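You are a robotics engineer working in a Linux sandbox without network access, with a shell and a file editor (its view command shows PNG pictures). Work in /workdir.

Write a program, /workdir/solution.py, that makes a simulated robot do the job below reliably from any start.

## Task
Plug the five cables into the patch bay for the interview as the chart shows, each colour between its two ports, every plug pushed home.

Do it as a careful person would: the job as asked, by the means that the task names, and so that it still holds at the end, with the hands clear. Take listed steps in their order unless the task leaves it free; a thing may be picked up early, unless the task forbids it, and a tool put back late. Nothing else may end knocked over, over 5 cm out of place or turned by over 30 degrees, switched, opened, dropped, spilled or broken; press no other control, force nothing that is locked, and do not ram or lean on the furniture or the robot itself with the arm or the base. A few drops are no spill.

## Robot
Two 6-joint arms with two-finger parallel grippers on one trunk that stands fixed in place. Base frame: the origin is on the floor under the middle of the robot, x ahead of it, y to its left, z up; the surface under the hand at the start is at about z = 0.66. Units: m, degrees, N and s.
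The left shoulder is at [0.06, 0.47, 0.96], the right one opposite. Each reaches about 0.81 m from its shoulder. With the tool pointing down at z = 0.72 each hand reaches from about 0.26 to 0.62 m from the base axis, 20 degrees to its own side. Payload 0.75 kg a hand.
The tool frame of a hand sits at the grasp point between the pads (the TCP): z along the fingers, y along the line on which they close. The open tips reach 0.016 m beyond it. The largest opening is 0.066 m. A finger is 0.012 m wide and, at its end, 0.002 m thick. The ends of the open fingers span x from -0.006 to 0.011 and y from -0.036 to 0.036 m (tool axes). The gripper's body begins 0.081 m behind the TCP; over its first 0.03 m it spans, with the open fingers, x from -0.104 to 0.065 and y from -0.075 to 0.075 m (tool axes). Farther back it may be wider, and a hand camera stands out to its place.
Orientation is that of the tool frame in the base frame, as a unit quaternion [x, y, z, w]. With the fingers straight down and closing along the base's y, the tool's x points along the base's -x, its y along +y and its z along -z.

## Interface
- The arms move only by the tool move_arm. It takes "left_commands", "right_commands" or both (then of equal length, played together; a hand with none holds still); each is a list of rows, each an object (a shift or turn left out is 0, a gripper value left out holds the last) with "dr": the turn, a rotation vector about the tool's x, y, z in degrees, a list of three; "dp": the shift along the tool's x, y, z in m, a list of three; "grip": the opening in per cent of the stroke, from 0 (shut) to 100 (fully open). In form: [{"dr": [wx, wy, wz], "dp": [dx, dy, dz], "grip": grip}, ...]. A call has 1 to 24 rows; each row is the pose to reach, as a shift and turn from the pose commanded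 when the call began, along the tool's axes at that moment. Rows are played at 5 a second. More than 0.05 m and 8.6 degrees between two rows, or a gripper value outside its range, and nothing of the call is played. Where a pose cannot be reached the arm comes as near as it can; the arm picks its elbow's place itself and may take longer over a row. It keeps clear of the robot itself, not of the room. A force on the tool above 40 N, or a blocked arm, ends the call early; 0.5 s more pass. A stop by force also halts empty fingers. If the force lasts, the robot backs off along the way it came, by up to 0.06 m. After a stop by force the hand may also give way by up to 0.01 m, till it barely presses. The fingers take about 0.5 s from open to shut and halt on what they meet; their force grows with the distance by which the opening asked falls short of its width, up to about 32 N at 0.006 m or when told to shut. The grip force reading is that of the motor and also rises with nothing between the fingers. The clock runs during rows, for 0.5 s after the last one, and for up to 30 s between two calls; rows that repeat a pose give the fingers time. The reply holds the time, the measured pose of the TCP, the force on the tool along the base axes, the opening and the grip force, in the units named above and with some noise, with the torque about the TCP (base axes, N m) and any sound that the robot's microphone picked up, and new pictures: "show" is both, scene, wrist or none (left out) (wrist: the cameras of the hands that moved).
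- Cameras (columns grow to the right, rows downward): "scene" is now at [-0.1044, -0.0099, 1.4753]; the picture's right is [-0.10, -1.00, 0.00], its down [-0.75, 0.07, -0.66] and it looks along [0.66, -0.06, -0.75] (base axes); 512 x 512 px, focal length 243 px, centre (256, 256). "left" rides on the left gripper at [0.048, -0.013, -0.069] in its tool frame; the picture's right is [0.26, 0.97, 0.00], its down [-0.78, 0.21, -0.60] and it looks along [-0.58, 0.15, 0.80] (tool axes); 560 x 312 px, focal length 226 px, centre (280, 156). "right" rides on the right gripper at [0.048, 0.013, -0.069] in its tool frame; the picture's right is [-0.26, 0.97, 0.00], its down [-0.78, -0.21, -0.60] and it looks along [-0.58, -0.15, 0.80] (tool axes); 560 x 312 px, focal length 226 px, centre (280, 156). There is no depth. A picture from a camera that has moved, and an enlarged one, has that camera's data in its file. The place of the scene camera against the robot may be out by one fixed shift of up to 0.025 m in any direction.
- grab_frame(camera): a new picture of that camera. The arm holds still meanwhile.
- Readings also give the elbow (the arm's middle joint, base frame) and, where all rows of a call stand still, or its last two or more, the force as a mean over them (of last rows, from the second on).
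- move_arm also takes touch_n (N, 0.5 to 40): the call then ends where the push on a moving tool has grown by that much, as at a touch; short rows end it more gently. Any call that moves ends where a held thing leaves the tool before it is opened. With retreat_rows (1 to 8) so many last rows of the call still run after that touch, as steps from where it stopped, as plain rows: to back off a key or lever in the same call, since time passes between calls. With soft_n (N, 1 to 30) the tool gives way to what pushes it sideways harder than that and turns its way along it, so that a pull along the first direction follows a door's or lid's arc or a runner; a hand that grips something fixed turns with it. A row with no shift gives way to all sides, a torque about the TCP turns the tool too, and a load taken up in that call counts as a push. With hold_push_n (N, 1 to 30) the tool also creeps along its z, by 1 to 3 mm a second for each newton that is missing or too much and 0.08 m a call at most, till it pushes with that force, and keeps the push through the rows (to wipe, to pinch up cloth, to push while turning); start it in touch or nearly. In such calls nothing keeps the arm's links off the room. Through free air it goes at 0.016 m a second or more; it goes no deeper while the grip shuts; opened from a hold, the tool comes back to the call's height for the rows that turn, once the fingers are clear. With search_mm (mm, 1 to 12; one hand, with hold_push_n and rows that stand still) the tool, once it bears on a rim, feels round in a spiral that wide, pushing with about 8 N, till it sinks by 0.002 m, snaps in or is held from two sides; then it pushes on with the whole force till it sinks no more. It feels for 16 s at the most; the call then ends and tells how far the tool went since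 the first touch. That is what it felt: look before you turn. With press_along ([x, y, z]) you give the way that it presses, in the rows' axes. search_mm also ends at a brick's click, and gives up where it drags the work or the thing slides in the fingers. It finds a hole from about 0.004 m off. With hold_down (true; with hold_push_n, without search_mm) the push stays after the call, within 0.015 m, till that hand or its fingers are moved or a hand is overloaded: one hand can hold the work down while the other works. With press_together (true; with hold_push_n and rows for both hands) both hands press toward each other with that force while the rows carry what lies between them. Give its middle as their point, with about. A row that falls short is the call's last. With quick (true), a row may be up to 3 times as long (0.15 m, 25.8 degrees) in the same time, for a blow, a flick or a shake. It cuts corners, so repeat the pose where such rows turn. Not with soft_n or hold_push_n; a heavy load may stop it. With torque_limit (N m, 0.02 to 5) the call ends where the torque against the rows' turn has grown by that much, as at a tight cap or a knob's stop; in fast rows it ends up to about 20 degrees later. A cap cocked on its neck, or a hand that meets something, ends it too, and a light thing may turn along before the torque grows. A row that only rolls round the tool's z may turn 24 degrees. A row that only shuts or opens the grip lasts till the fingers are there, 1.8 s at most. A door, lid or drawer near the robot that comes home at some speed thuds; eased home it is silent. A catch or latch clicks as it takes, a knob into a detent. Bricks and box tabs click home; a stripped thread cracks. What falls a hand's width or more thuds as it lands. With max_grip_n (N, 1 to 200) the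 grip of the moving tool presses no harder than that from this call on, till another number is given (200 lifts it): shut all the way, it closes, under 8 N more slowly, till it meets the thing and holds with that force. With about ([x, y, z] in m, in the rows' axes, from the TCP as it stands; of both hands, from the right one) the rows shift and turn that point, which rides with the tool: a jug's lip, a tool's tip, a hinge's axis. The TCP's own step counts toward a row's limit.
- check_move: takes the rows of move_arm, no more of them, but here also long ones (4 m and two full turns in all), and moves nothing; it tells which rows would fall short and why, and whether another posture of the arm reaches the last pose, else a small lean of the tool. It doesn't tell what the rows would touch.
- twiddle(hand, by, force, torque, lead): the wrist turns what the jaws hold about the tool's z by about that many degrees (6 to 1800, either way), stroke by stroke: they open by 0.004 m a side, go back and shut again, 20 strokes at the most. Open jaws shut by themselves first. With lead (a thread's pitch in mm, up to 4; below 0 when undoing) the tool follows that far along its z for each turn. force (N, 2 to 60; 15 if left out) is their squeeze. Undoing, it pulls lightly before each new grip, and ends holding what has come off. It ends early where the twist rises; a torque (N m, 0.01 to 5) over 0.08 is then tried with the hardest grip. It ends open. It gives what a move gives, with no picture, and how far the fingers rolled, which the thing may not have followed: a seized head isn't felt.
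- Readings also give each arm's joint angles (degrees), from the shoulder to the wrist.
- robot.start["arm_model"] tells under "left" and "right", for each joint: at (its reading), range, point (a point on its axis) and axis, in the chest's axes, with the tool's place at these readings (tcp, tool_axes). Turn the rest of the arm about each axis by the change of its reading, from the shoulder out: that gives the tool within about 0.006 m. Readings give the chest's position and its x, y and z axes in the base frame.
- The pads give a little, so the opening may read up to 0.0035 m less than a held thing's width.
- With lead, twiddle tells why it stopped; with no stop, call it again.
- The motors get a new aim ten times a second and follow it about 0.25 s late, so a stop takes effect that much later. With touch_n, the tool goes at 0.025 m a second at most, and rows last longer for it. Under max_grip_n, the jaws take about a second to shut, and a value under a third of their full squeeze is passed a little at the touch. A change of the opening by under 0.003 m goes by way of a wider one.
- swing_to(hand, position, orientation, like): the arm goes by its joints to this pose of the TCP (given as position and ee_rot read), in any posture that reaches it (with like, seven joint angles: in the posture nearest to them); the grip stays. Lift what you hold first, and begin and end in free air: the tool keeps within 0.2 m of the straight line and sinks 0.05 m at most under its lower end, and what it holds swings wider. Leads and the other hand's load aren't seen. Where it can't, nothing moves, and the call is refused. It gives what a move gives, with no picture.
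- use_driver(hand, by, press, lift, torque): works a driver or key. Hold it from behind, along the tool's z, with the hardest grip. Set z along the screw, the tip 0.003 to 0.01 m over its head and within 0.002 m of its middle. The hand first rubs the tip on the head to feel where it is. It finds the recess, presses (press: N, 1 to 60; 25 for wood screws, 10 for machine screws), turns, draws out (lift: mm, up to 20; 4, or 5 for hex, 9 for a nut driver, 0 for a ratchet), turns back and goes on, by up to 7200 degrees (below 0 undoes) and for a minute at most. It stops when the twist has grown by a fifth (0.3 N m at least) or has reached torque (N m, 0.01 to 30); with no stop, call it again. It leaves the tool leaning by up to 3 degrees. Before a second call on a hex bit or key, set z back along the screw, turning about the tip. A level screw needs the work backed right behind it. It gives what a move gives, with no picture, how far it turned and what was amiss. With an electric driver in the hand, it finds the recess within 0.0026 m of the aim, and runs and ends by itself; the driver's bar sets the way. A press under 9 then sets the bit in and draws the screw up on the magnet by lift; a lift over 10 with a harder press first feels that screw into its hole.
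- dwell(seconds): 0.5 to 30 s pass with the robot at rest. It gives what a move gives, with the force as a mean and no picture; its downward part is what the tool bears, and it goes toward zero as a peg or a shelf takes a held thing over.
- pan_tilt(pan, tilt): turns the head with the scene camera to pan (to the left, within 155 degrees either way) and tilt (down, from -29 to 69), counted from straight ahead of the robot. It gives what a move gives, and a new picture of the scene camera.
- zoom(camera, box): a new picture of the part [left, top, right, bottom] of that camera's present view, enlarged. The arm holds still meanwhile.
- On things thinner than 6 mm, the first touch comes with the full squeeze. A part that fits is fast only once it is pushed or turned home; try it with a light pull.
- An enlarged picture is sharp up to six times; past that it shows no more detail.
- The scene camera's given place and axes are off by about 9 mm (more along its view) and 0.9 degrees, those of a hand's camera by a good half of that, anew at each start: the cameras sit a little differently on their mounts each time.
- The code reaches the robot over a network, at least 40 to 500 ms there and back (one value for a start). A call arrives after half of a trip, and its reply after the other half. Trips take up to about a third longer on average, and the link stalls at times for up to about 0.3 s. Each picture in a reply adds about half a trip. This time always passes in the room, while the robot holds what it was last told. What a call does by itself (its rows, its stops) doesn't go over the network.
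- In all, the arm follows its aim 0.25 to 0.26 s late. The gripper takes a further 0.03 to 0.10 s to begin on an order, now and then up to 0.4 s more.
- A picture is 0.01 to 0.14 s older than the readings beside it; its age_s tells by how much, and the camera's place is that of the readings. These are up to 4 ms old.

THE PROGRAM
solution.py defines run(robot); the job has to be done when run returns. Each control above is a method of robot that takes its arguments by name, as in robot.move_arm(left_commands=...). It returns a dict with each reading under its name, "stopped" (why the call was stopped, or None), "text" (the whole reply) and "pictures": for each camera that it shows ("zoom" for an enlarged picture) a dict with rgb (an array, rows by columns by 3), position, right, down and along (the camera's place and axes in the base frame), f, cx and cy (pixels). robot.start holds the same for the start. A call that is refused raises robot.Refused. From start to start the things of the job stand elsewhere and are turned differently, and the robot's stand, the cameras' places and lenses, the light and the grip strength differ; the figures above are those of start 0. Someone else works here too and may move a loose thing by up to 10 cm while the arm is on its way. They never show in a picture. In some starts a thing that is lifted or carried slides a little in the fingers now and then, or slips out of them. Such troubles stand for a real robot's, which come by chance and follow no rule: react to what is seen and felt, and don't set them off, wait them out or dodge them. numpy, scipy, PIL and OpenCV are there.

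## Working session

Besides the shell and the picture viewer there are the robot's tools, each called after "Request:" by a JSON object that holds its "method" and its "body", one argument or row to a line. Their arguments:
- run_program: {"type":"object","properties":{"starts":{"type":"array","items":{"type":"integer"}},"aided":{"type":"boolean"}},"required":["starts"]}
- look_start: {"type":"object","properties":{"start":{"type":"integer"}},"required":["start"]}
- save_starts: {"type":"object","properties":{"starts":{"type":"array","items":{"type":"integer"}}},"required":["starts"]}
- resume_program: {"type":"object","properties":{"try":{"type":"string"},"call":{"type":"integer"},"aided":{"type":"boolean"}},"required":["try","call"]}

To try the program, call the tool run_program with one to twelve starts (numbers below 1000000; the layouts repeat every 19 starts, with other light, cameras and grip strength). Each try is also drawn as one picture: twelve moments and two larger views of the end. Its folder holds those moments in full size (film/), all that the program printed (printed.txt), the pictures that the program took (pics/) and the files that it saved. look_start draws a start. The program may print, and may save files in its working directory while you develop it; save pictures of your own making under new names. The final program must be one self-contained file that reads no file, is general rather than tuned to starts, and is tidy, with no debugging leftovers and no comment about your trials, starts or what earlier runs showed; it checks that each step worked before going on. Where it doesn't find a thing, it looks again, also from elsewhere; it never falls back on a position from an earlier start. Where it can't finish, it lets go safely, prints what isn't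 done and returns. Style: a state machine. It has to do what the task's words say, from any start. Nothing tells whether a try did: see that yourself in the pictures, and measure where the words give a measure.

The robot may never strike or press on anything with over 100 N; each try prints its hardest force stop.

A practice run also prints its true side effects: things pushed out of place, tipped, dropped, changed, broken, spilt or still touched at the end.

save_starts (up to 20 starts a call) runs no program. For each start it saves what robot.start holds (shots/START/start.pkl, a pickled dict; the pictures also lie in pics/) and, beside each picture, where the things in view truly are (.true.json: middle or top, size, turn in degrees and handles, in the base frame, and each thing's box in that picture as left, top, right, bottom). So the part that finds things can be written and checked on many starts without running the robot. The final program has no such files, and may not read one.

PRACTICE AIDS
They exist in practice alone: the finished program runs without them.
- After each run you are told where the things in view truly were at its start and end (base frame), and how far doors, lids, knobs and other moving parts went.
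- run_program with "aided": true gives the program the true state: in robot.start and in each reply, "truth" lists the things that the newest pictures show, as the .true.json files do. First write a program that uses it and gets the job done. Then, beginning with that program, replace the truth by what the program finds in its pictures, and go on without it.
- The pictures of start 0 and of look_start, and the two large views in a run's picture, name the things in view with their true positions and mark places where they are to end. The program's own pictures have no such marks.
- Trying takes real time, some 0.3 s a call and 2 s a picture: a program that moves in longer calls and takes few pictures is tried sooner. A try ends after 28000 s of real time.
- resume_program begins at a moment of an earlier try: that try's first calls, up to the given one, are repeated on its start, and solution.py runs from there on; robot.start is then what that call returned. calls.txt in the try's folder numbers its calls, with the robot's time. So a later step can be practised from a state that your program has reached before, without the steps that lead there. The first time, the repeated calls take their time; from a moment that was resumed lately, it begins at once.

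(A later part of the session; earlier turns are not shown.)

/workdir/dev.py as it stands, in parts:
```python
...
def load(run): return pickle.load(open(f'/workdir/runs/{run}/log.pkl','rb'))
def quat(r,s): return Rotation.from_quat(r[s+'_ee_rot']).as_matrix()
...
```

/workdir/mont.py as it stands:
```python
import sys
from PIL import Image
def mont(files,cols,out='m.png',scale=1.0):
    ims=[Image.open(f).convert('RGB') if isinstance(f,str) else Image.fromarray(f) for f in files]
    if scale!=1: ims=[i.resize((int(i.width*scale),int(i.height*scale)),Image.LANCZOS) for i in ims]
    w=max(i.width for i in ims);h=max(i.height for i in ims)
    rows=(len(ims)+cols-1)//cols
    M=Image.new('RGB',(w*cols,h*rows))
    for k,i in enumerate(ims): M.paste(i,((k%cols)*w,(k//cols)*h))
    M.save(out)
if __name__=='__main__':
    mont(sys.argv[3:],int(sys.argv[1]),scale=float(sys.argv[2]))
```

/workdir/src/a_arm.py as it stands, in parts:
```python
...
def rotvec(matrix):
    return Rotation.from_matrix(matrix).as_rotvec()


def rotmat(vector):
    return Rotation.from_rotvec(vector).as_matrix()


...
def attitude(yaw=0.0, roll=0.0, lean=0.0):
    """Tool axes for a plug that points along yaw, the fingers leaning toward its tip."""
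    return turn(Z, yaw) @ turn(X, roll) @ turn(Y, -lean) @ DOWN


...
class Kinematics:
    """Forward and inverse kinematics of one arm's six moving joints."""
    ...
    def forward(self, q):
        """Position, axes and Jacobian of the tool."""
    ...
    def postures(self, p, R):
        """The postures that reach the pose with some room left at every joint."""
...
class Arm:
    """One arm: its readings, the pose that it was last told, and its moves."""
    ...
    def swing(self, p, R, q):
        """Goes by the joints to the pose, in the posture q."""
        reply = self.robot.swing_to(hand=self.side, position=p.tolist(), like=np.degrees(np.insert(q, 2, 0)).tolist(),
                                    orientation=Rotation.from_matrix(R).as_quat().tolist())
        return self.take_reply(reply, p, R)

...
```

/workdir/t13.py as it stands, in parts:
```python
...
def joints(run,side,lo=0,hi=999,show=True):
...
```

Request:
{"method": "run_program", "body": {
  "starts": [9,0]
}}

```text
start 9: the program ran to its end; ended at 167 s after 190 calls; force stops 0; side effects: none; picture: runs/014_start9/film.png
truly, at the start (base frame, m): red patch cable middle [0.315, 0.397, 0.667]; red jack plug middle [0.46, 0.425, 0.671], turned -87.0 degrees; red jack plug middle [0.463, 0.385, 0.671], turned -87.0 degrees; blue patch cable middle [0.32, 0.319, 0.667]; blue jack plug middle [0.465, 0.347, 0.671], turned -87.0 degrees; blue jack plug middle [0.467, 0.307, 0.671], turned -87.0 degrees; yellow patch cable middle [0.324, 0.242, 0.667]; yellow jack plug middle [0.469, 0.269, 0.671], turned -87.0 degrees; yellow jack plug middle [0.471, 0.229, 0.671], turned -87.0 degrees; green patch cable middle [0.336, -0.393, 0.667]; green jack plug middle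 [0.482, -0.37, 0.671], turned -89.0 degrees; green jack plug middle [0.483, -0.41, 0.671], turned -89.0 degrees; purple patch cable middle [0.338, -0.471, 0.667]; purple jack plug middle [0.483, -0.448, 0.671], turned -89.0 degrees; purple jack plug middle [0.484, -0.488, 0.671], turned -89.0 degrees; patch bay middle [0.515, -0.06, 0.704], turned -90.0 degrees
truly, at the end (base frame, m): red patch cable middle [0.315, 0.397, 0.667]; red jack plug middle [0.46, 0.425, 0.671], turned -87.0 degrees; red jack plug middle [0.463, 0.385, 0.671], turned -87.0 degrees; blue patch cable middle [0.32, 0.319, 0.667]; blue jack plug middle [0.465, 0.347, 0.671], turned -87.0 degrees; blue jack plug middle [0.467, 0.307, 0.671], turned -87.0 degrees; yellow patch cable middle [0.324, 0.242, 0.667]; yellow jack plug middle [0.469, 0.269, 0.671], turned -87.0 degrees; yellow jack plug middle [0.471, 0.229, 0.671], turned -87.0 degrees; green patch cable middle [0.336, -0.393, 0.667]; green jack plug middle [0.482, -0.37, 0.671], turned -89.0 degrees; green jack plug middle [0.483, -0.41, 0.671], turned -89.0 degrees; purple patch cable middle [0.338, -0.471, 0.667]; purple jack plug middle [0.483, -0.448, 0.671], turned -89.0 degrees; purple jack plug middle [0.484, -0.488, 0.671], turned -89.0 degrees; narrow cable tray middle [0.373, -0.431, 0.666], turned -89.0 degrees

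start 0: the program ran to its end; ended at 194 s after 190 calls; force stops 0; side effects: none; picture: runs/014_start0/film.png
truly, at the start (base frame, m): red patch cable middle [0.359, 0.361, 0.667]; red jack plug middle [0.502, 0.4, 0.671], turned -83.0 degrees; red jack plug middle [0.507, 0.36, 0.671], turned -83.0 degrees; blue patch cable middle [0.369, 0.283, 0.667]; blue jack plug middle [0.512, 0.322, 0.671], turned -83.0 degrees; blue jack plug middle [0.517, 0.283, 0.671], turned -83.0 degrees; yellow patch cable middle [0.379, 0.206, 0.667]; yellow jack plug middle [0.522, 0.245, 0.671], turned -83.0 degrees; yellow jack plug middle [0.527, 0.205, 0.671], turned -83.0 degrees; green patch cable middle [0.411, -0.474, 0.667]; green jack plug middle [0.558, -0.46, 0.671], turned -92.0 degrees; green jack plug middle [0.557, -0.5, 0.671], turned -92.0 degrees; purple patch cable middle [0.408, -0.552, 0.667]; purple jack plug middle [0.555, -0.538, 0.671], turned -92.0 degrees; purple jack plug middle [0.554, -0.578, 0.671], turned -92.0 degrees; patch bay middle [0.565, -0.11, 0.704], turned -90.0 degrees
truly, at the end (base frame, m): red patch cable middle [0.359, 0.361, 0.667]; red jack plug middle [0.502, 0.4, 0.671], turned -83.0 degrees; red jack plug middle [0.507, 0.36, 0.671], turned -83.0 degrees; blue patch cable middle [0.369, 0.283, 0.667]; blue jack plug middle [0.512, 0.322, 0.671], turned -83.0 degrees; blue jack plug middle [0.517, 0.283, 0.671], turned -83.0 degrees; yellow patch cable middle [0.379, 0.206, 0.667]; yellow jack plug middle [0.522, 0.245, 0.671], turned -83.0 degrees; yellow jack plug middle [0.527, 0.205, 0.671], turned -83.0 degrees; green patch cable middle [0.411, -0.474, 0.667]; green jack plug middle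 [0.558, -0.46, 0.671], turned -92.0 degrees; green jack plug middle [0.557, -0.5, 0.671], turned -92.0 degrees; purple patch cable middle [0.408, -0.552, 0.667]; purple jack plug middle [0.555, -0.538, 0.671], turned -92.0 degrees; purple jack plug middle [0.554, -0.578, 0.671], turned -92.0 degrees; narrow cable tray middle [0.446, -0.514, 0.666], turned -92.0 degrees
```

```bash
cd /workdir && cat > t14.py <<'EOF'
from dev import *
import matplotlib; matplotlib.use('Agg'); import matplotlib.pyplot as plt
EOF
python t14.py 2>&1 | tail -1; cat > t14.py <<'EOF'
from t13 import *
def plot(series,name):
    W,H=330,250; im=np.full((H*len(series),W*6,3),255,np.uint8)
    for i,s in enumerate(series):
        c=np.degrees([e[3] for e in s]); q=np.degrees([e[2] for e in s])
        for j in range(6):
            x=c[:,j]-c[0,j]; y=c[:,j]-q[:,j]
            P=np.c_[j*W+W/2+x*48,i*H+H/2-(y+0.5)*55].astype(int)
            for g in np.arange(-2.5,1.6,0.5): cv2.line(im,(j*W+5,int(i*H+H/2-(g+.5)*55)),(j*W+W-5,int(i*H+H/2-(g+.5)*55)),(120,120,120) if g==0 else (225,225,225))
            for k in range(1,len(P)): cv2.line(im,tuple(P[k-1]),tuple(P[k]),(0,0,255) if k<21 else (255,0,0) if k<51 else (0,150,0),1,cv2.LINE_AA); cv2.circle(im,tuple(P[k]),2,(0,0,0),-1)
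    cv2.imwrite(name,im)
S=[]
for run in ('014_start9','014_start0'):
  for side in ('left','right'):
    o=joints(run,side,show=False); cur=[]
    for e in o:
        if e[1]=='swing_to':
            if len(cur)>30: S.append(cur); print(run,side,np.degrees(cur[0][2]).round())
            cur=[]
        else: cur.append(e)
plot(S,'m.png')
EOF
python t14.py
```

```text
ModuleNotFoundError: No module named 'matplotlib'
014_start9 left [ 66.  37.  90. -40.  48.  92.]
014_start9 left [ 24.  29. 106.  -3.  44.  26.]
014_start9 right [ 54.  18. 124. -57.  31. 103.]
014_start0 left [ 66.  37.  89. -40.  48.  92.]
014_start0 left [ 25.  28. 106.  -3.  44.  27.]
014_start0 right [ 54.  18. 124. -57.  31. 103.]
```

View /workdir/m.png

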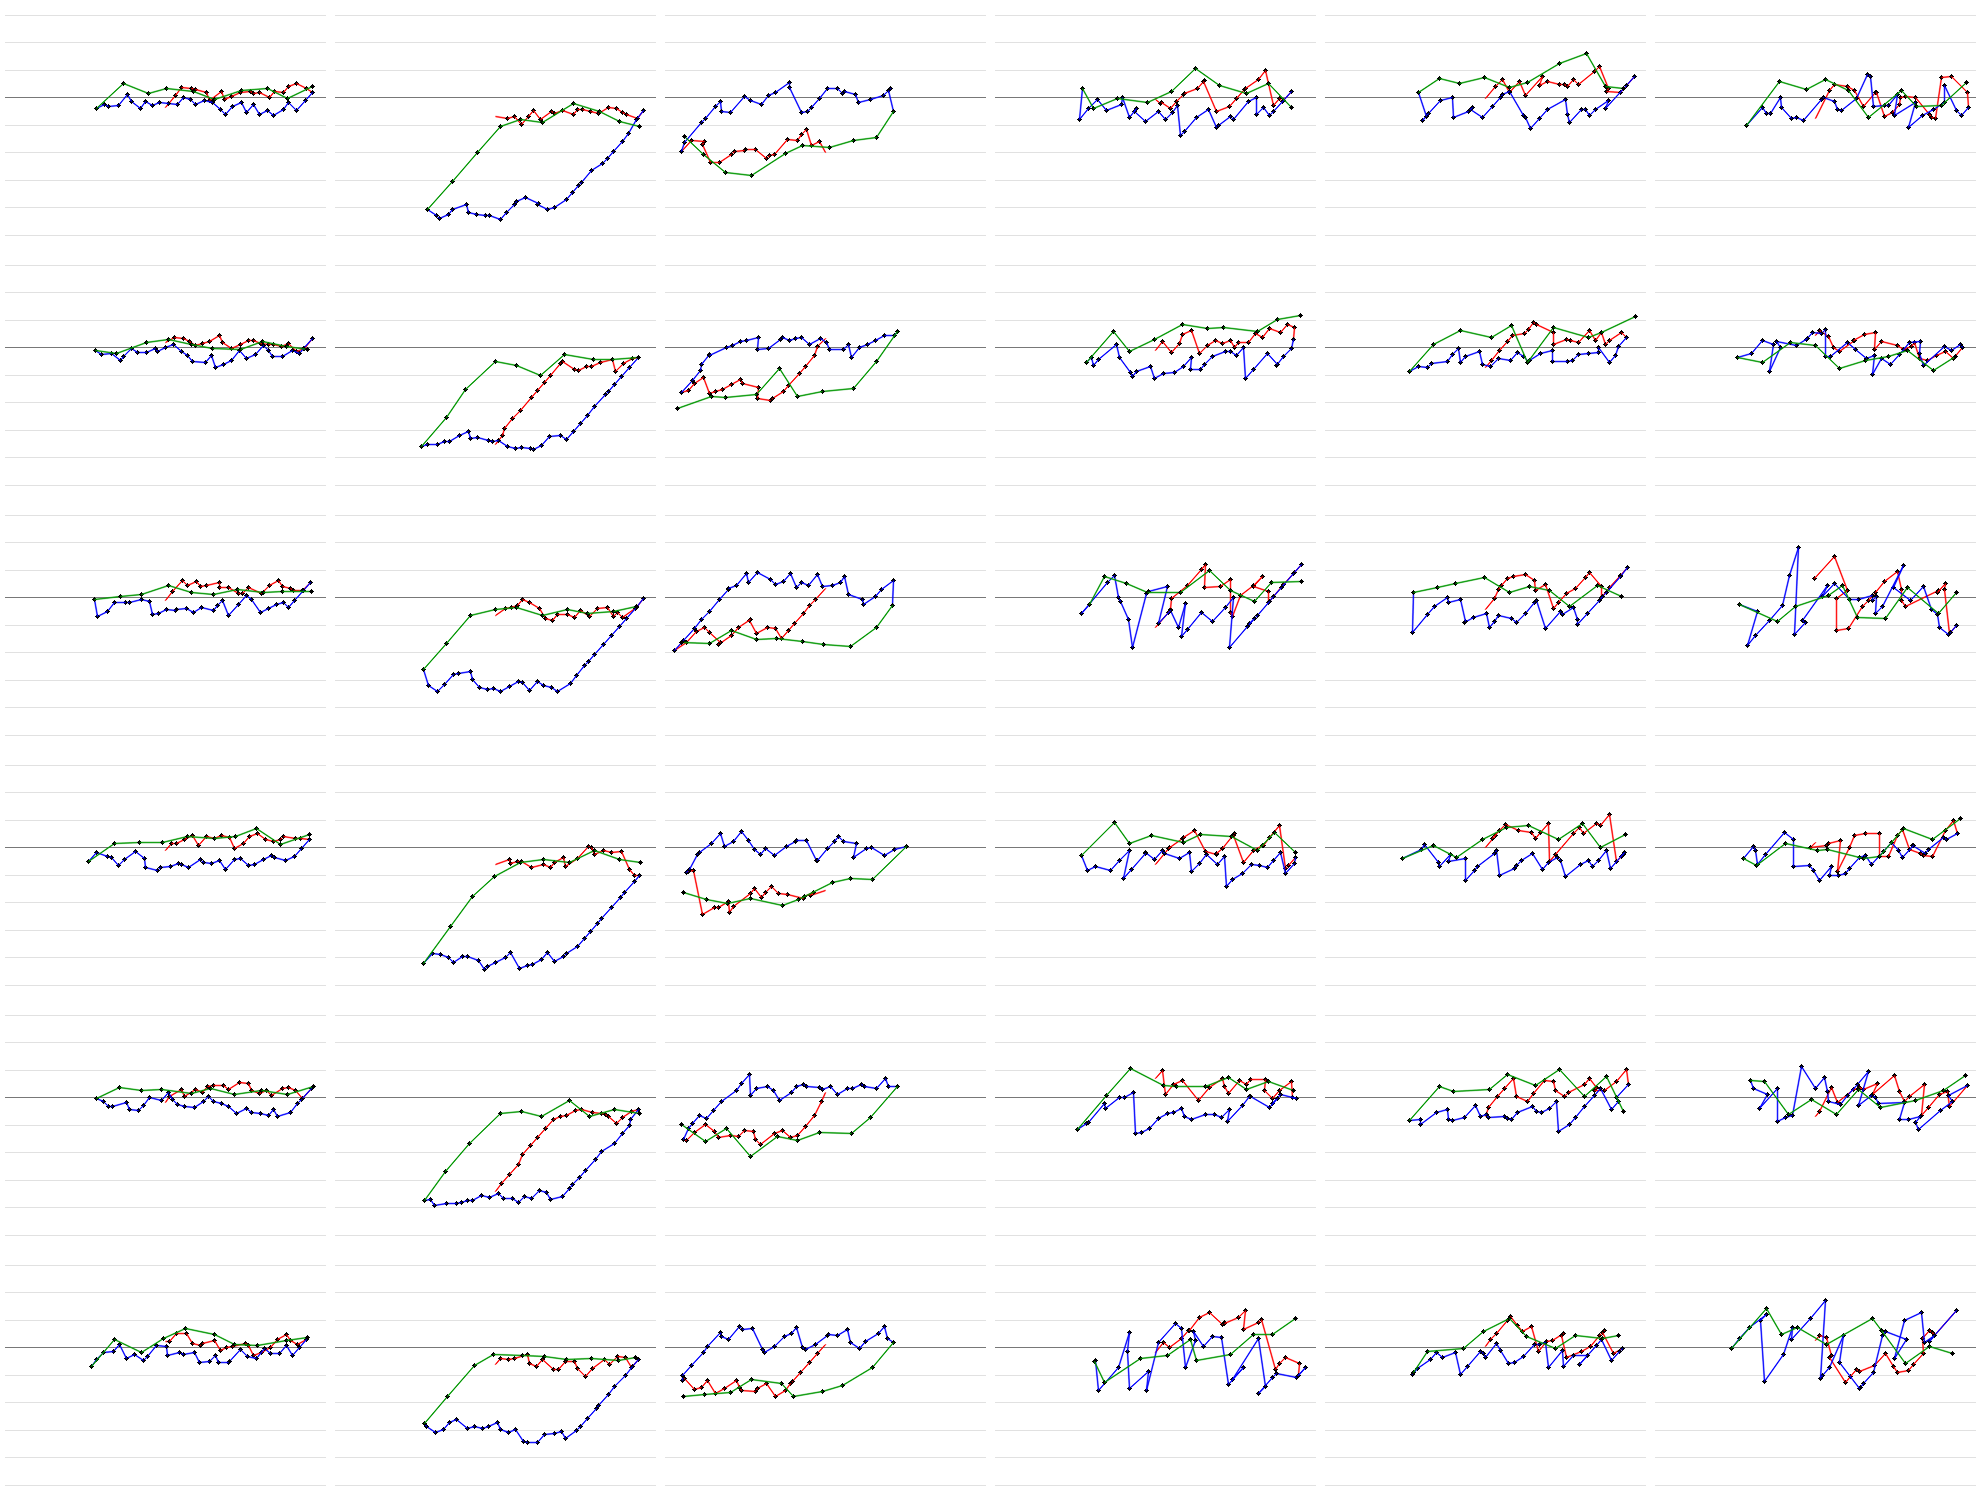

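```bash
cd /workdir && cat > t15.py <<'EOF'
from dev import *
np.set_printoptions(formatter={'float':lambda x:'%5.2f'%x})
L=load(sys.argv[1]); st=L[0]['start']; side='left'; K=Kinematics(st,side)
aim=None
for e in L[1:]:
    if 'call' not in e: continue
    r=e['r']; k=e['args']
    p=np.array(r[side+'_position']); R=quat(r,side); q=np.radians(r[side+'_joint angles'])[K.JOINTS]
    if e['call']=='swing_to' and k['hand']==side: aim=np.array(k['position']); A=Rotation.from_quat(k['orientation']).as_matrix()
    elif e['call']=='move_arm' and side+'_commands' in k:
        row=k[side+'_commands'][-1]; aim=aim+A@row['dp']; A=A@rotmat(np.radians(row['dr']))
    pf,Rf,J=K.forward(q)
    if 3<e['n']<26 or 60<e['n']<66: print(e['n'],e['call'][:5],r['t'],'p-aim',(p-aim)*1000,'rot',np.degrees(rotvec(R@A.T)),'fk-p',(pf-p)*1000,np.degrees(rotvec(Rf@R.T)),np.degrees(q))
EOF
python t15.py 014_start9
```

```text
4 move_ 6.1 p-aim [-4.20  5.40 -8.00] rot [ 1.02  0.57  0.17] fk-p [ 0.40  0.11  0.71] [-0.04  0.06  0.01] [65.80 37.20 89.60 -40.40 47.90 92.00]
5 move_ 6.9 p-aim [-2.38  4.83 -7.51] rot [ 0.95  0.57 -0.11] fk-p [-0.21  0.47 -0.45] [ 0.08  0.10  0.10] [65.80 37.50 89.30 -40.20 47.90 91.80]
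6 move_ 7.7 p-aim [-1.45  5.36 -7.51] rot [ 0.91  0.58 -0.15] fk-p [ 0.24  0.35 -0.06] [ 0.11 -0.01 -0.01] [65.80 37.60 89.20 -40.20 47.90 91.80]
7 move_ 8.5 p-aim [-1.11  4.89 -7.42] rot [ 0.93  0.58  0.07] fk-p [-0.30  0.42 -0.43] [ 0.09  0.04  0.07] [66.00 37.90 88.80 -39.90 48.30 92.10]
8 move_ 9.3 p-aim [-1.08  5.01 -6.52] rot [ 0.90  0.48  0.04] fk-p [ 0.15  0.51 -0.53] [ 0.02  0.03  0.03] [66.10 37.90 88.80 -39.90 48.30 92.30]
9 move_ 10.1 p-aim [-1.33  4.33 -5.93] rot [ 0.61  0.37  0.05] fk-p [-0.59  0.37 -0.33] [ 0.04  0.03 -0.00] [66.40 37.90 88.80 -39.90 48.30 92.80]
10 move_ 10.8 p-aim [-2.48  4.84 -7.23] rot [ 1.11  0.41 -0.19] fk-p [ 0.52  0.55  0.13] [-0.03 -0.10  0.10] [66.60 38.20 88.60 -39.90 48.70 92.80]
11 move_ 11.7 p-aim [-1.63  5.65 -7.24] rot [ 0.97  0.42 -0.25] fk-p [-0.38  0.22 -0.23] [ 0.14 -0.02  0.04] [66.70 38.30 88.60 -39.70 48.70 92.80]
12 move_ 12.4 p-aim [-2.47  5.65 -7.44] rot [ 0.98  0.31 -0.04] fk-p [ 0.37 -0.06  0.38] [-0.10 -0.03  0.04] [66.90 38.40 88.50 -39.70 48.80 93.40]
13 move_ 13.3 p-aim [-2.11  5.85 -7.14] rot [ 0.95  0.32 -0.07] fk-p [ 0.42  0.53  0.01] [ 0.06 -0.11 -0.03] [67.00 38.50 88.50 -39.70 48.90 93.50]
14 move_ 14.1 p-aim [-2.44  5.75 -7.74] rot [ 0.82  0.68  0.23] fk-p [ 0.13  0.47 -0.35] [ 0.10 -0.04  0.05] [67.10 38.80 88.10 -38.90 49.20 93.50]
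15 move_ 14.8 p-aim [-2.06  5.54 -6.75] rot [ 0.81  0.58  0.08] fk-p [-0.45 -0.39  0.16] [-0.01  0.02 -0.06] [67.30 38.80 87.90 -38.70 49.30 93.40]
16 move_ 15.8 p-aim [-1.99  5.62 -6.65] rot [ 0.92  0.48 -0.03] fk-p [-0.10  0.32 -0.01] [ 0.01  0.05 -0.06] [67.40 38.90 87.90 -38.70 49.40 93.50]
17 move_ 16.6 p-aim [-1.60  5.40 -6.85] rot [ 0.91  0.38 -0.17] fk-p [ 0.30  0.09  0.17] [-0.09  0.05  0.02] [67.50 39.10 87.70 -38.70 49.40 93.70]
18 move_ 17.4 p-aim [-2.31  5.78 -7.35] rot [ 0.92  0.38  0.05] fk-p [-0.16  0.13 -0.27] [-0.05 -0.01 -0.03] [67.80 39.30 87.70 -38.70 49.60 94.30]
19 move_ 18.2 p-aim [-1.42  5.95 -6.85] rot [ 0.77  0.28 -0.02] fk-p [ 0.15  0.68 -0.50] [ 0.10  0.06  0.09] [67.80 39.40 87.60 -38.60 49.70 94.40]
20 move_ 19.0 p-aim [-1.22  5.62 -6.95] rot [ 0.76  0.17 -0.16] fk-p [-0.01  0.08 -0.42] [ 0.05  0.05 -0.02] [68.00 39.60 87.40 -38.60 49.70 94.50]
21 move_ 19.8 p-aim [-1.02  5.98 -6.75] rot [ 1.05  0.55 -0.10] fk-p [ 0.23  0.23 -0.18] [ 0.05  0.05  0.03] [68.00 39.80 86.90 -37.80 50.30 93.90]
22 move_ 20.6 p-aim [-0.21  6.24 -6.65] rot [ 1.12  0.45 -0.10] fk-p [-0.14  0.41 -0.36] [-0.03  0.08 -0.04] [68.10 39.90 86.90 -37.80 50.30 94.10]
23 move_ 21.4 p-aim [-1.00  5.89 -7.15] rot [ 1.01  0.48  0.08] fk-p [-0.16  0.09 -0.38] [-0.01 -0.02  0.06] [68.40 40.20 86.60 -37.70 50.60 94.70]
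24 move_ 22.2 p-aim [-1.48  5.34 -6.75] rot [ 0.75  0.38 -0.01] fk-p [ 0.11  0.34  0.02] [ 0.10 -0.02  0.07] [68.60 40.20 86.60 -37.70 50.60 95.00]
25 move_ 23.0 p-aim [-2.80  4.59 -7.55] rot [ 0.76  0.48  0.14] fk-p [ 0.33 -0.14  0.49] [ 0.00 -0.06  0.07] [68.60 40.20 86.50 -37.70 50.60 95.00]
61 move_ 52.3 p-aim [-2.07  6.43 -8.88] rot [ 0.76  0.59 -0.14] fk-p [-0.48 -0.23 -0.42] [ 0.12  0.03 -0.03] [67.60 39.30 87.90 -38.60 49.20 93.90]
62 move_ 53.1 p-aim [-2.35  6.16 -8.52] rot [ 1.19  0.37 -0.13] fk-p [ 0.20 -0.14  0.14] [ 0.00 -0.01 -0.00] [68.20 39.90 87.10 -38.30 50.20 94.40]
63 move_ 53.9 p-aim [-1.08  5.84 -8.45] rot [ 1.11  0.61 -0.03] fk-p [ 0.01 -0.26  0.49] [-0.10 -0.01 -0.07] [68.50 40.40 86.40 -37.40 50.60 94.50]
64 dwell 56.5 p-aim [-1.28  5.24 -8.35] rot [ 1.03  0.49 -0.17] fk-p [-0.43 -0.45 -0.03] [-0.02  0.10 -0.03] [68.60 40.50 86.30 -37.40 50.60 94.50]
65 swing 58.2 p-aim [-4.20  2.80 -12.40] rot [ 0.92  1.79 -0.07] fk-p [-0.27  0.62 -0.18] [ 0.03  0.06  0.06] [24.40 28.50 105.50 -3.10 43.60 26.50]
```

```bash
cd /workdir && grep -v '^\s*$' runs/013_start0/printed.txt | grep -v -e creep -e settle | cut -c1-190 | tail -32; tail -22 runs/013_start0/calls.txt | cut -c1-260
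```

```text
66 #56 l push 2 [18.1 0.4 0.2] [-9.1 8.7 2.7] 
67 #57 l push 2 [19.0 0.3 0.1] [-10.4 10.7 3.8] 
69 #58 l push 4 [22.8 0.5 -0.2] [-9.4 5.3 4.5] 
70 #59 l push 4 [23.2 0.4 -0.2] [-12.7 8.3 5.0] 
72 #60 l push 6 [28.0 0.5 0.1] [-12.0 6.0 1.0] 
74 #61 l push 6 [30.5 0.2 0.2] [-14.9 10.7 2.4] snap
76 #62 l pushed home | true mid [30.0 0.0 0.0] yaw 0 tilt 1 bay [0.565 -0.110 0.704]
81 #65 - === plan 
81 #65 l travel 0 [0.400 0.470 0.940] [0.0 0.9 112.4 -0.0 66.7 -0.0]
83 #67 l route yellow 9 pin 0 5 right 10.26 [0.518 0.196 0.668] [0.827 0.562 -0.023] [29.2 55.7 65.4 -3.6 56.9 65.4]
83 #67 - === pick 
86 #68 l travel 0 [0.537 0.211 0.795] [29.6 47.8 66.4 -3.4 63.8 65.3]
88 #70 l spot [[2.1 6.7 1.1]]
88 #70 l travel 0 [0.547 0.221 0.724] [26.9 57.4 62.0 0.5 60.3 58.8]
89 #72 l sight [-1.8 -2.4 2.2] [-0.028 -0.068 -0.618] 52.7 0.8911 | true-seen [-3.3 -2.8 2.2]
92 #74 l sight [-0.9 -1.0 0.1] [0.3 -0.1 2.8] 60.37 0.8253 | true-seen [-2.5 -1.7 1.6]
95 #77 l sight [0.157 -0.443 0.706] [0.071 -0.089 0.283] 62.06 0.9208 | true-seen [-2.7 -1.3 0.8]
99 #80 l gripped 0.005 [-6.2 3.6 8.6]
102 #81 - === hand_over 
102 #81 l travel 0 [0.402 0.048 0.861] [34.8 39.9 108.4 -59.6 -61.4 116.5]
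102 #81 l refused 
102 #81 l travel 1 [0.402 0.048 0.861] [34.8 39.9 108.4 -59.6 -61.4 116.5]
102 #81 l refused 
102 #81 l travel 1 [0.402 0.048 0.861] [34.8 39.9 108.4 -59.6 -61.4 116.5]
104 #82 l refused 
104 #82 l travel 2 [0.402 0.048 0.861] [34.8 39.9 108.4 -59.6 -61.4 116.5]
105 #83 l refused 
105 #83 l travel 1 [0.402 0.048 0.861] [34.8 39.9 108.4 -59.6 -61.4 116.5]
107 #84 l stop stopped (left hand): the held thing left the tool; the commanded pose is now the measured one
Trouble: the plug slipped out of the fingers
107 #84 - === recover 
Not done: ports [5, 7, 4, 6, 9, 2, 8, 1, 10]
63 77.6 s move_arm
64 78.9 s move_arm
65 80.7 s move_arm
66 82.8 s swing_to
67 83.0 s zoom
68 85.9 s move_arm
69 87.8 s swing_to
70 88.0 s grab_frame
71 89.4 s swing_to
72 89.6 s zoom
73 91.5 s move_arm
74 91.8 s zoom
75 93.5 s move_arm
76 94.9 s move_arm
77 95.1 s zoom
78 96.7 s move_arm
79 97.7 s move_arm
80 98.8 s move_arm
81 101.8 s move_arm
82 103.5 s swing_to
83 104.7 s swing_to
84 107.0 s swing_to
```

View /workdir/runs/013_start0/film.png

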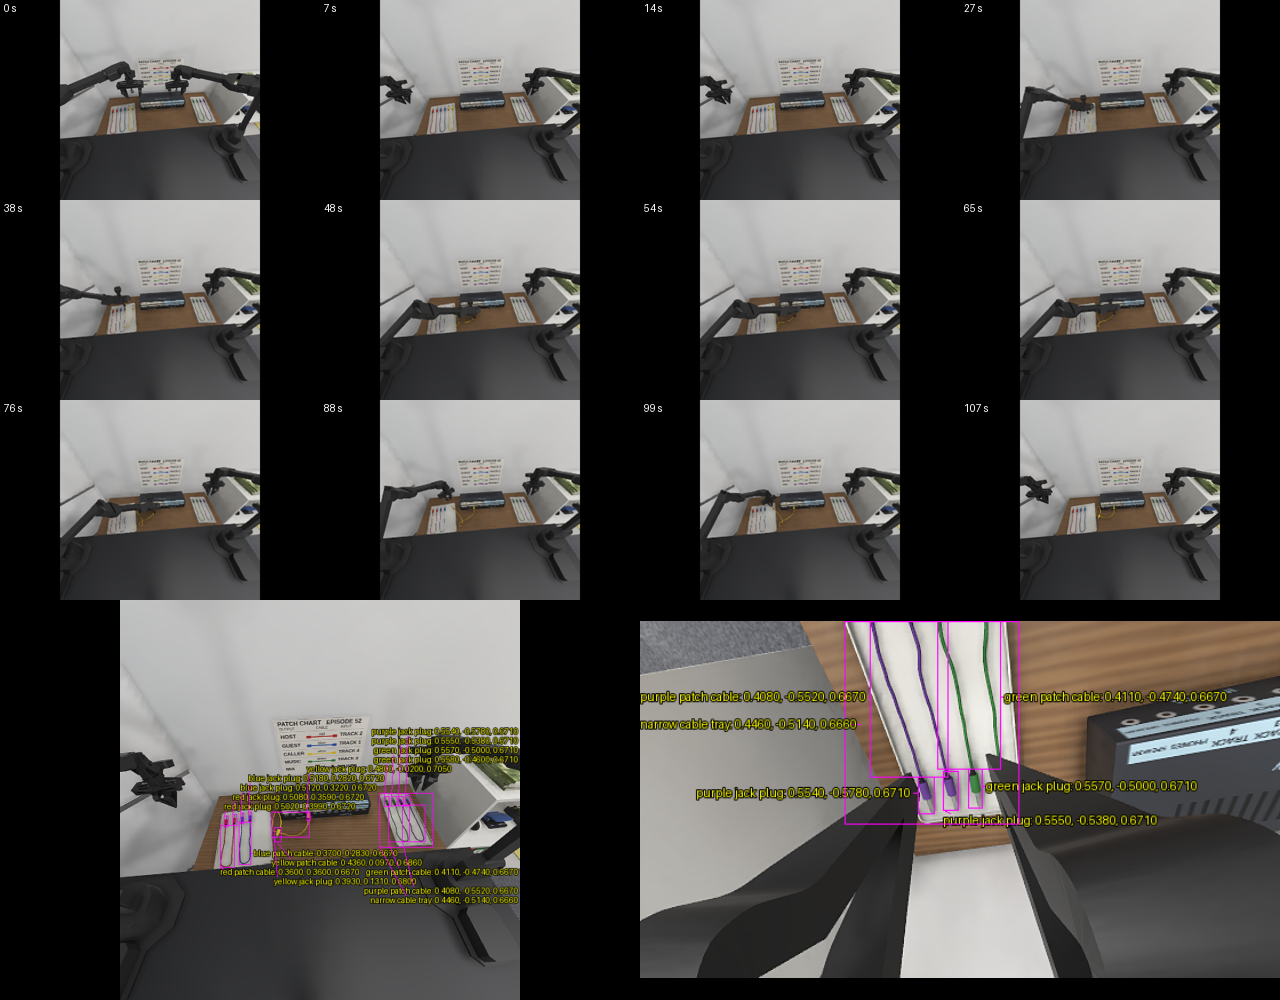

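```bash
cd /workdir && cat > src/e5.py <<'EOF'

def run(robot):
    import pickle
    st=pickle.loads(bytes.fromhex(START))
    robot.start=dict(robot.start); 
    for k in ('arm_model','chest position'): robot.start.setdefault(k,st[k])
    a=Arm(robot,'left'); print(np.degrees(a.q),a.p)
    for roll in (-80,-65,-50):
      for place in ([0.402,0.048,0.861],[0.40,0.10,0.86],[0.42,0.05,0.90]):
        p=np.array(place); R=attitude(0,roll,5)
        for q in a.kin.postures(p,R):
            rows=[{'dp':(a.R.T@(p-a.p)).tolist(),'dr':np.degrees(rotvec(a.R.T@R)).tolist()}]
            print(roll,place,np.degrees(q).round())
        print('   check:',robot.check_move(left_commands=rows)['text'][:300].replace('\n',' '))
    p=np.array([0.402,0.048,0.861]); R=attitude(0,-80,5)
    for q in sorted(a.kin.postures(p,R),key=lambda q:q[4]):
        try: a.swing(p,R,q); print('ok',np.degrees(a.q).round(),a.reply['text'][:200])
        except robot.Refused as e: print('refused',np.degrees(q).round(),e)
EOF
python - <<'EOF'
import pickle
st=pickle.load(open('/workdir/runs/013_start0/log.pkl','rb'))[0]['start']
open('/tmp/st.py','w').write('\nSTART=%r\n'%pickle.dumps({k:st[k] for k in ('arm_model','chest position')}).hex())
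EOF
cat src/a_arm.py /tmp/st.py src/e5.py src/x_dev.py > solution.py; python -m py_compile solution.py
```

```text
(no output)
```

Request:
{"method": "resume_program", "body": {
  "try": "013_start0",
  "call": 81,
  "aided": true
}}

```text
start 0: the program ran to its end; ended at 108 s after 11 calls; force stops 0; side effects: patch yellow lead b is still touched; picture: runs/015_start0/film.png
truly, at the start (base frame, m): red patch cable middle [0.359, 0.361, 0.667]; red jack plug middle [0.502, 0.4, 0.671], turned -83.0 degrees; red jack plug middle [0.507, 0.36, 0.671], turned -83.0 degrees; blue patch cable middle [0.369, 0.283, 0.667]; blue jack plug middle [0.512, 0.322, 0.671], turned -83.0 degrees; blue jack plug middle [0.517, 0.283, 0.671], turned -83.0 degrees; yellow patch cable middle [0.379, 0.206, 0.667]; yellow jack plug middle [0.522, 0.245, 0.671], turned -83.0 degrees; yellow jack plug middle [0.527, 0.205, 0.671], turned -83.0 degrees; green patch cable middle [0.411, -0.474, 0.667]; green jack plug middle [0.558, -0.46, 0.671], turned -92.0 degrees; green jack plug middle [0.557, -0.5, 0.671], turned -92.0 degrees; purple patch cable middle [0.408, -0.552, 0.667]; purple jack plug middle [0.555, -0.538, 0.671], turned -92.0 degrees; purple jack plug middle [0.554, -0.578, 0.671], turned -92.0 degrees; patch bay middle [0.565, -0.11, 0.704], turned -90.0 degrees
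truly, at the end (base frame, m): red patch cable middle [0.36, 0.36, 0.667]; red jack plug middle [0.502, 0.399, 0.672], turned -82.0 degrees; red jack plug middle [0.508, 0.359, 0.672], turned -82.0 degrees; blue patch cable middle [0.37, 0.283, 0.667]; blue jack plug middle [0.512, 0.322, 0.672], turned -82.0 degrees; blue jack plug middle [0.518, 0.282, 0.672], turned -82.0 degrees; yellow patch cable middle [0.318, 0.003, 0.745]; yellow jack plug middle [0.48, -0.02, 0.705], turned -91.0 degrees; yellow jack plug middle [0.383, 0.044, 0.856], turned -76.0 degrees; green patch cable middle [0.411, -0.474, 0.667]; green jack plug middle [0.558, -0.46, 0.671], turned -92.0 degrees; green jack plug middle [0.557, -0.5, 0.671], turned -92.0 degrees; purple patch cable middle [0.408, -0.552, 0.667]; purple jack plug middle [0.555, -0.538, 0.671], turned -92.0 degrees; purple jack plug middle [0.554, -0.578, 0.671], turned -92.0 degrees; patch bay middle [0.565, -0.11, 0.704], turned -90.0 degrees
```

```bash
cd /workdir && grep -v '^\s*$' runs/015_start0/printed.txt | cut -c1-330; grep -n -i -A12 'def hand\|HAND' runs/008_start*/solution.py | grep -i -e 'att' -e 'H=' | head -12
```

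```text
[28.1 44.8 73.8 -1.8 54.1 60.9] [0.5409 0.219  0.7889]
-80 [0.402, 0.048, 0.861] [ 35.  40. 108. 120.  61. -64.]
-80 [0.402, 0.048, 0.861] [ 35.  40. 108. -60. -61. 116.]
   check: every row is in reach
-80 [0.4, 0.1, 0.86] [ 28.  37. 115. 116.  66. -66.]
-80 [0.4, 0.1, 0.86] [ 28.  37. 115. -64. -66. 114.]
   check: every row is in reach
-80 [0.42, 0.05, 0.9] [ 33.  36. 106. 115.  59. -56.]
-80 [0.42, 0.05, 0.9] [ 33.  36. 106. -65. -59. 124.]
   check: every row is in reach
-65 [0.402, 0.048, 0.861] [ 37.  33. 107. 107.  45. -50.]
-65 [0.402, 0.048, 0.861] [ 37.  33. 107. -73. -45. 130.]
   check: every row is in reach
-65 [0.4, 0.1, 0.86] [ 30.  30. 115. 105.  49. -54.]
-65 [0.4, 0.1, 0.86] [ 30.  30. 115. -75. -49. 126.]
   check: every row is in reach
-65 [0.42, 0.05, 0.9] [ 35.  30. 104.  98.  44. -40.]
-65 [0.42, 0.05, 0.9] [ 35.  30. 104. -82. -44. 140.]
   check: every row is in reach
-50 [0.402, 0.048, 0.861] [ 40.  30. 103.  79.  33. -23.]
-50 [0.402, 0.048, 0.861] [  40.   30.  103. -101.  -33.  157.]
   check: every row is in reach
-50 [0.4, 0.1, 0.86] [ 34.  25. 111.  82.  36. -31.]
-50 [0.4, 0.1, 0.86] [ 34.  25. 111. -98. -36. 149.]
   check: every row is in reach
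-50 [0.42, 0.05, 0.9] [ 38.  27.  98.  68.  36. -11.]
-50 [0.42, 0.05, 0.9] [  38.   27.   98. -112.  -36.  169.]
   check: every row is in reach
refused [ 35.  40. 108. -60. -61. 116.] it found no way there; nothing moved
ok [ 35.  40. 108. 120.  61. -64.] t: 107.7
left_position: [0.4013, 0.0487, 0.8563]
left_ee_rot: [-0.03, 0.77, -0.637, 0.031]
left_ft_force: [1.5, -0.4, 1.1]
left_torque: [0.13, -0.02, 0.0]
left_grip_width: 0.005
left_gripper_force: 31
```

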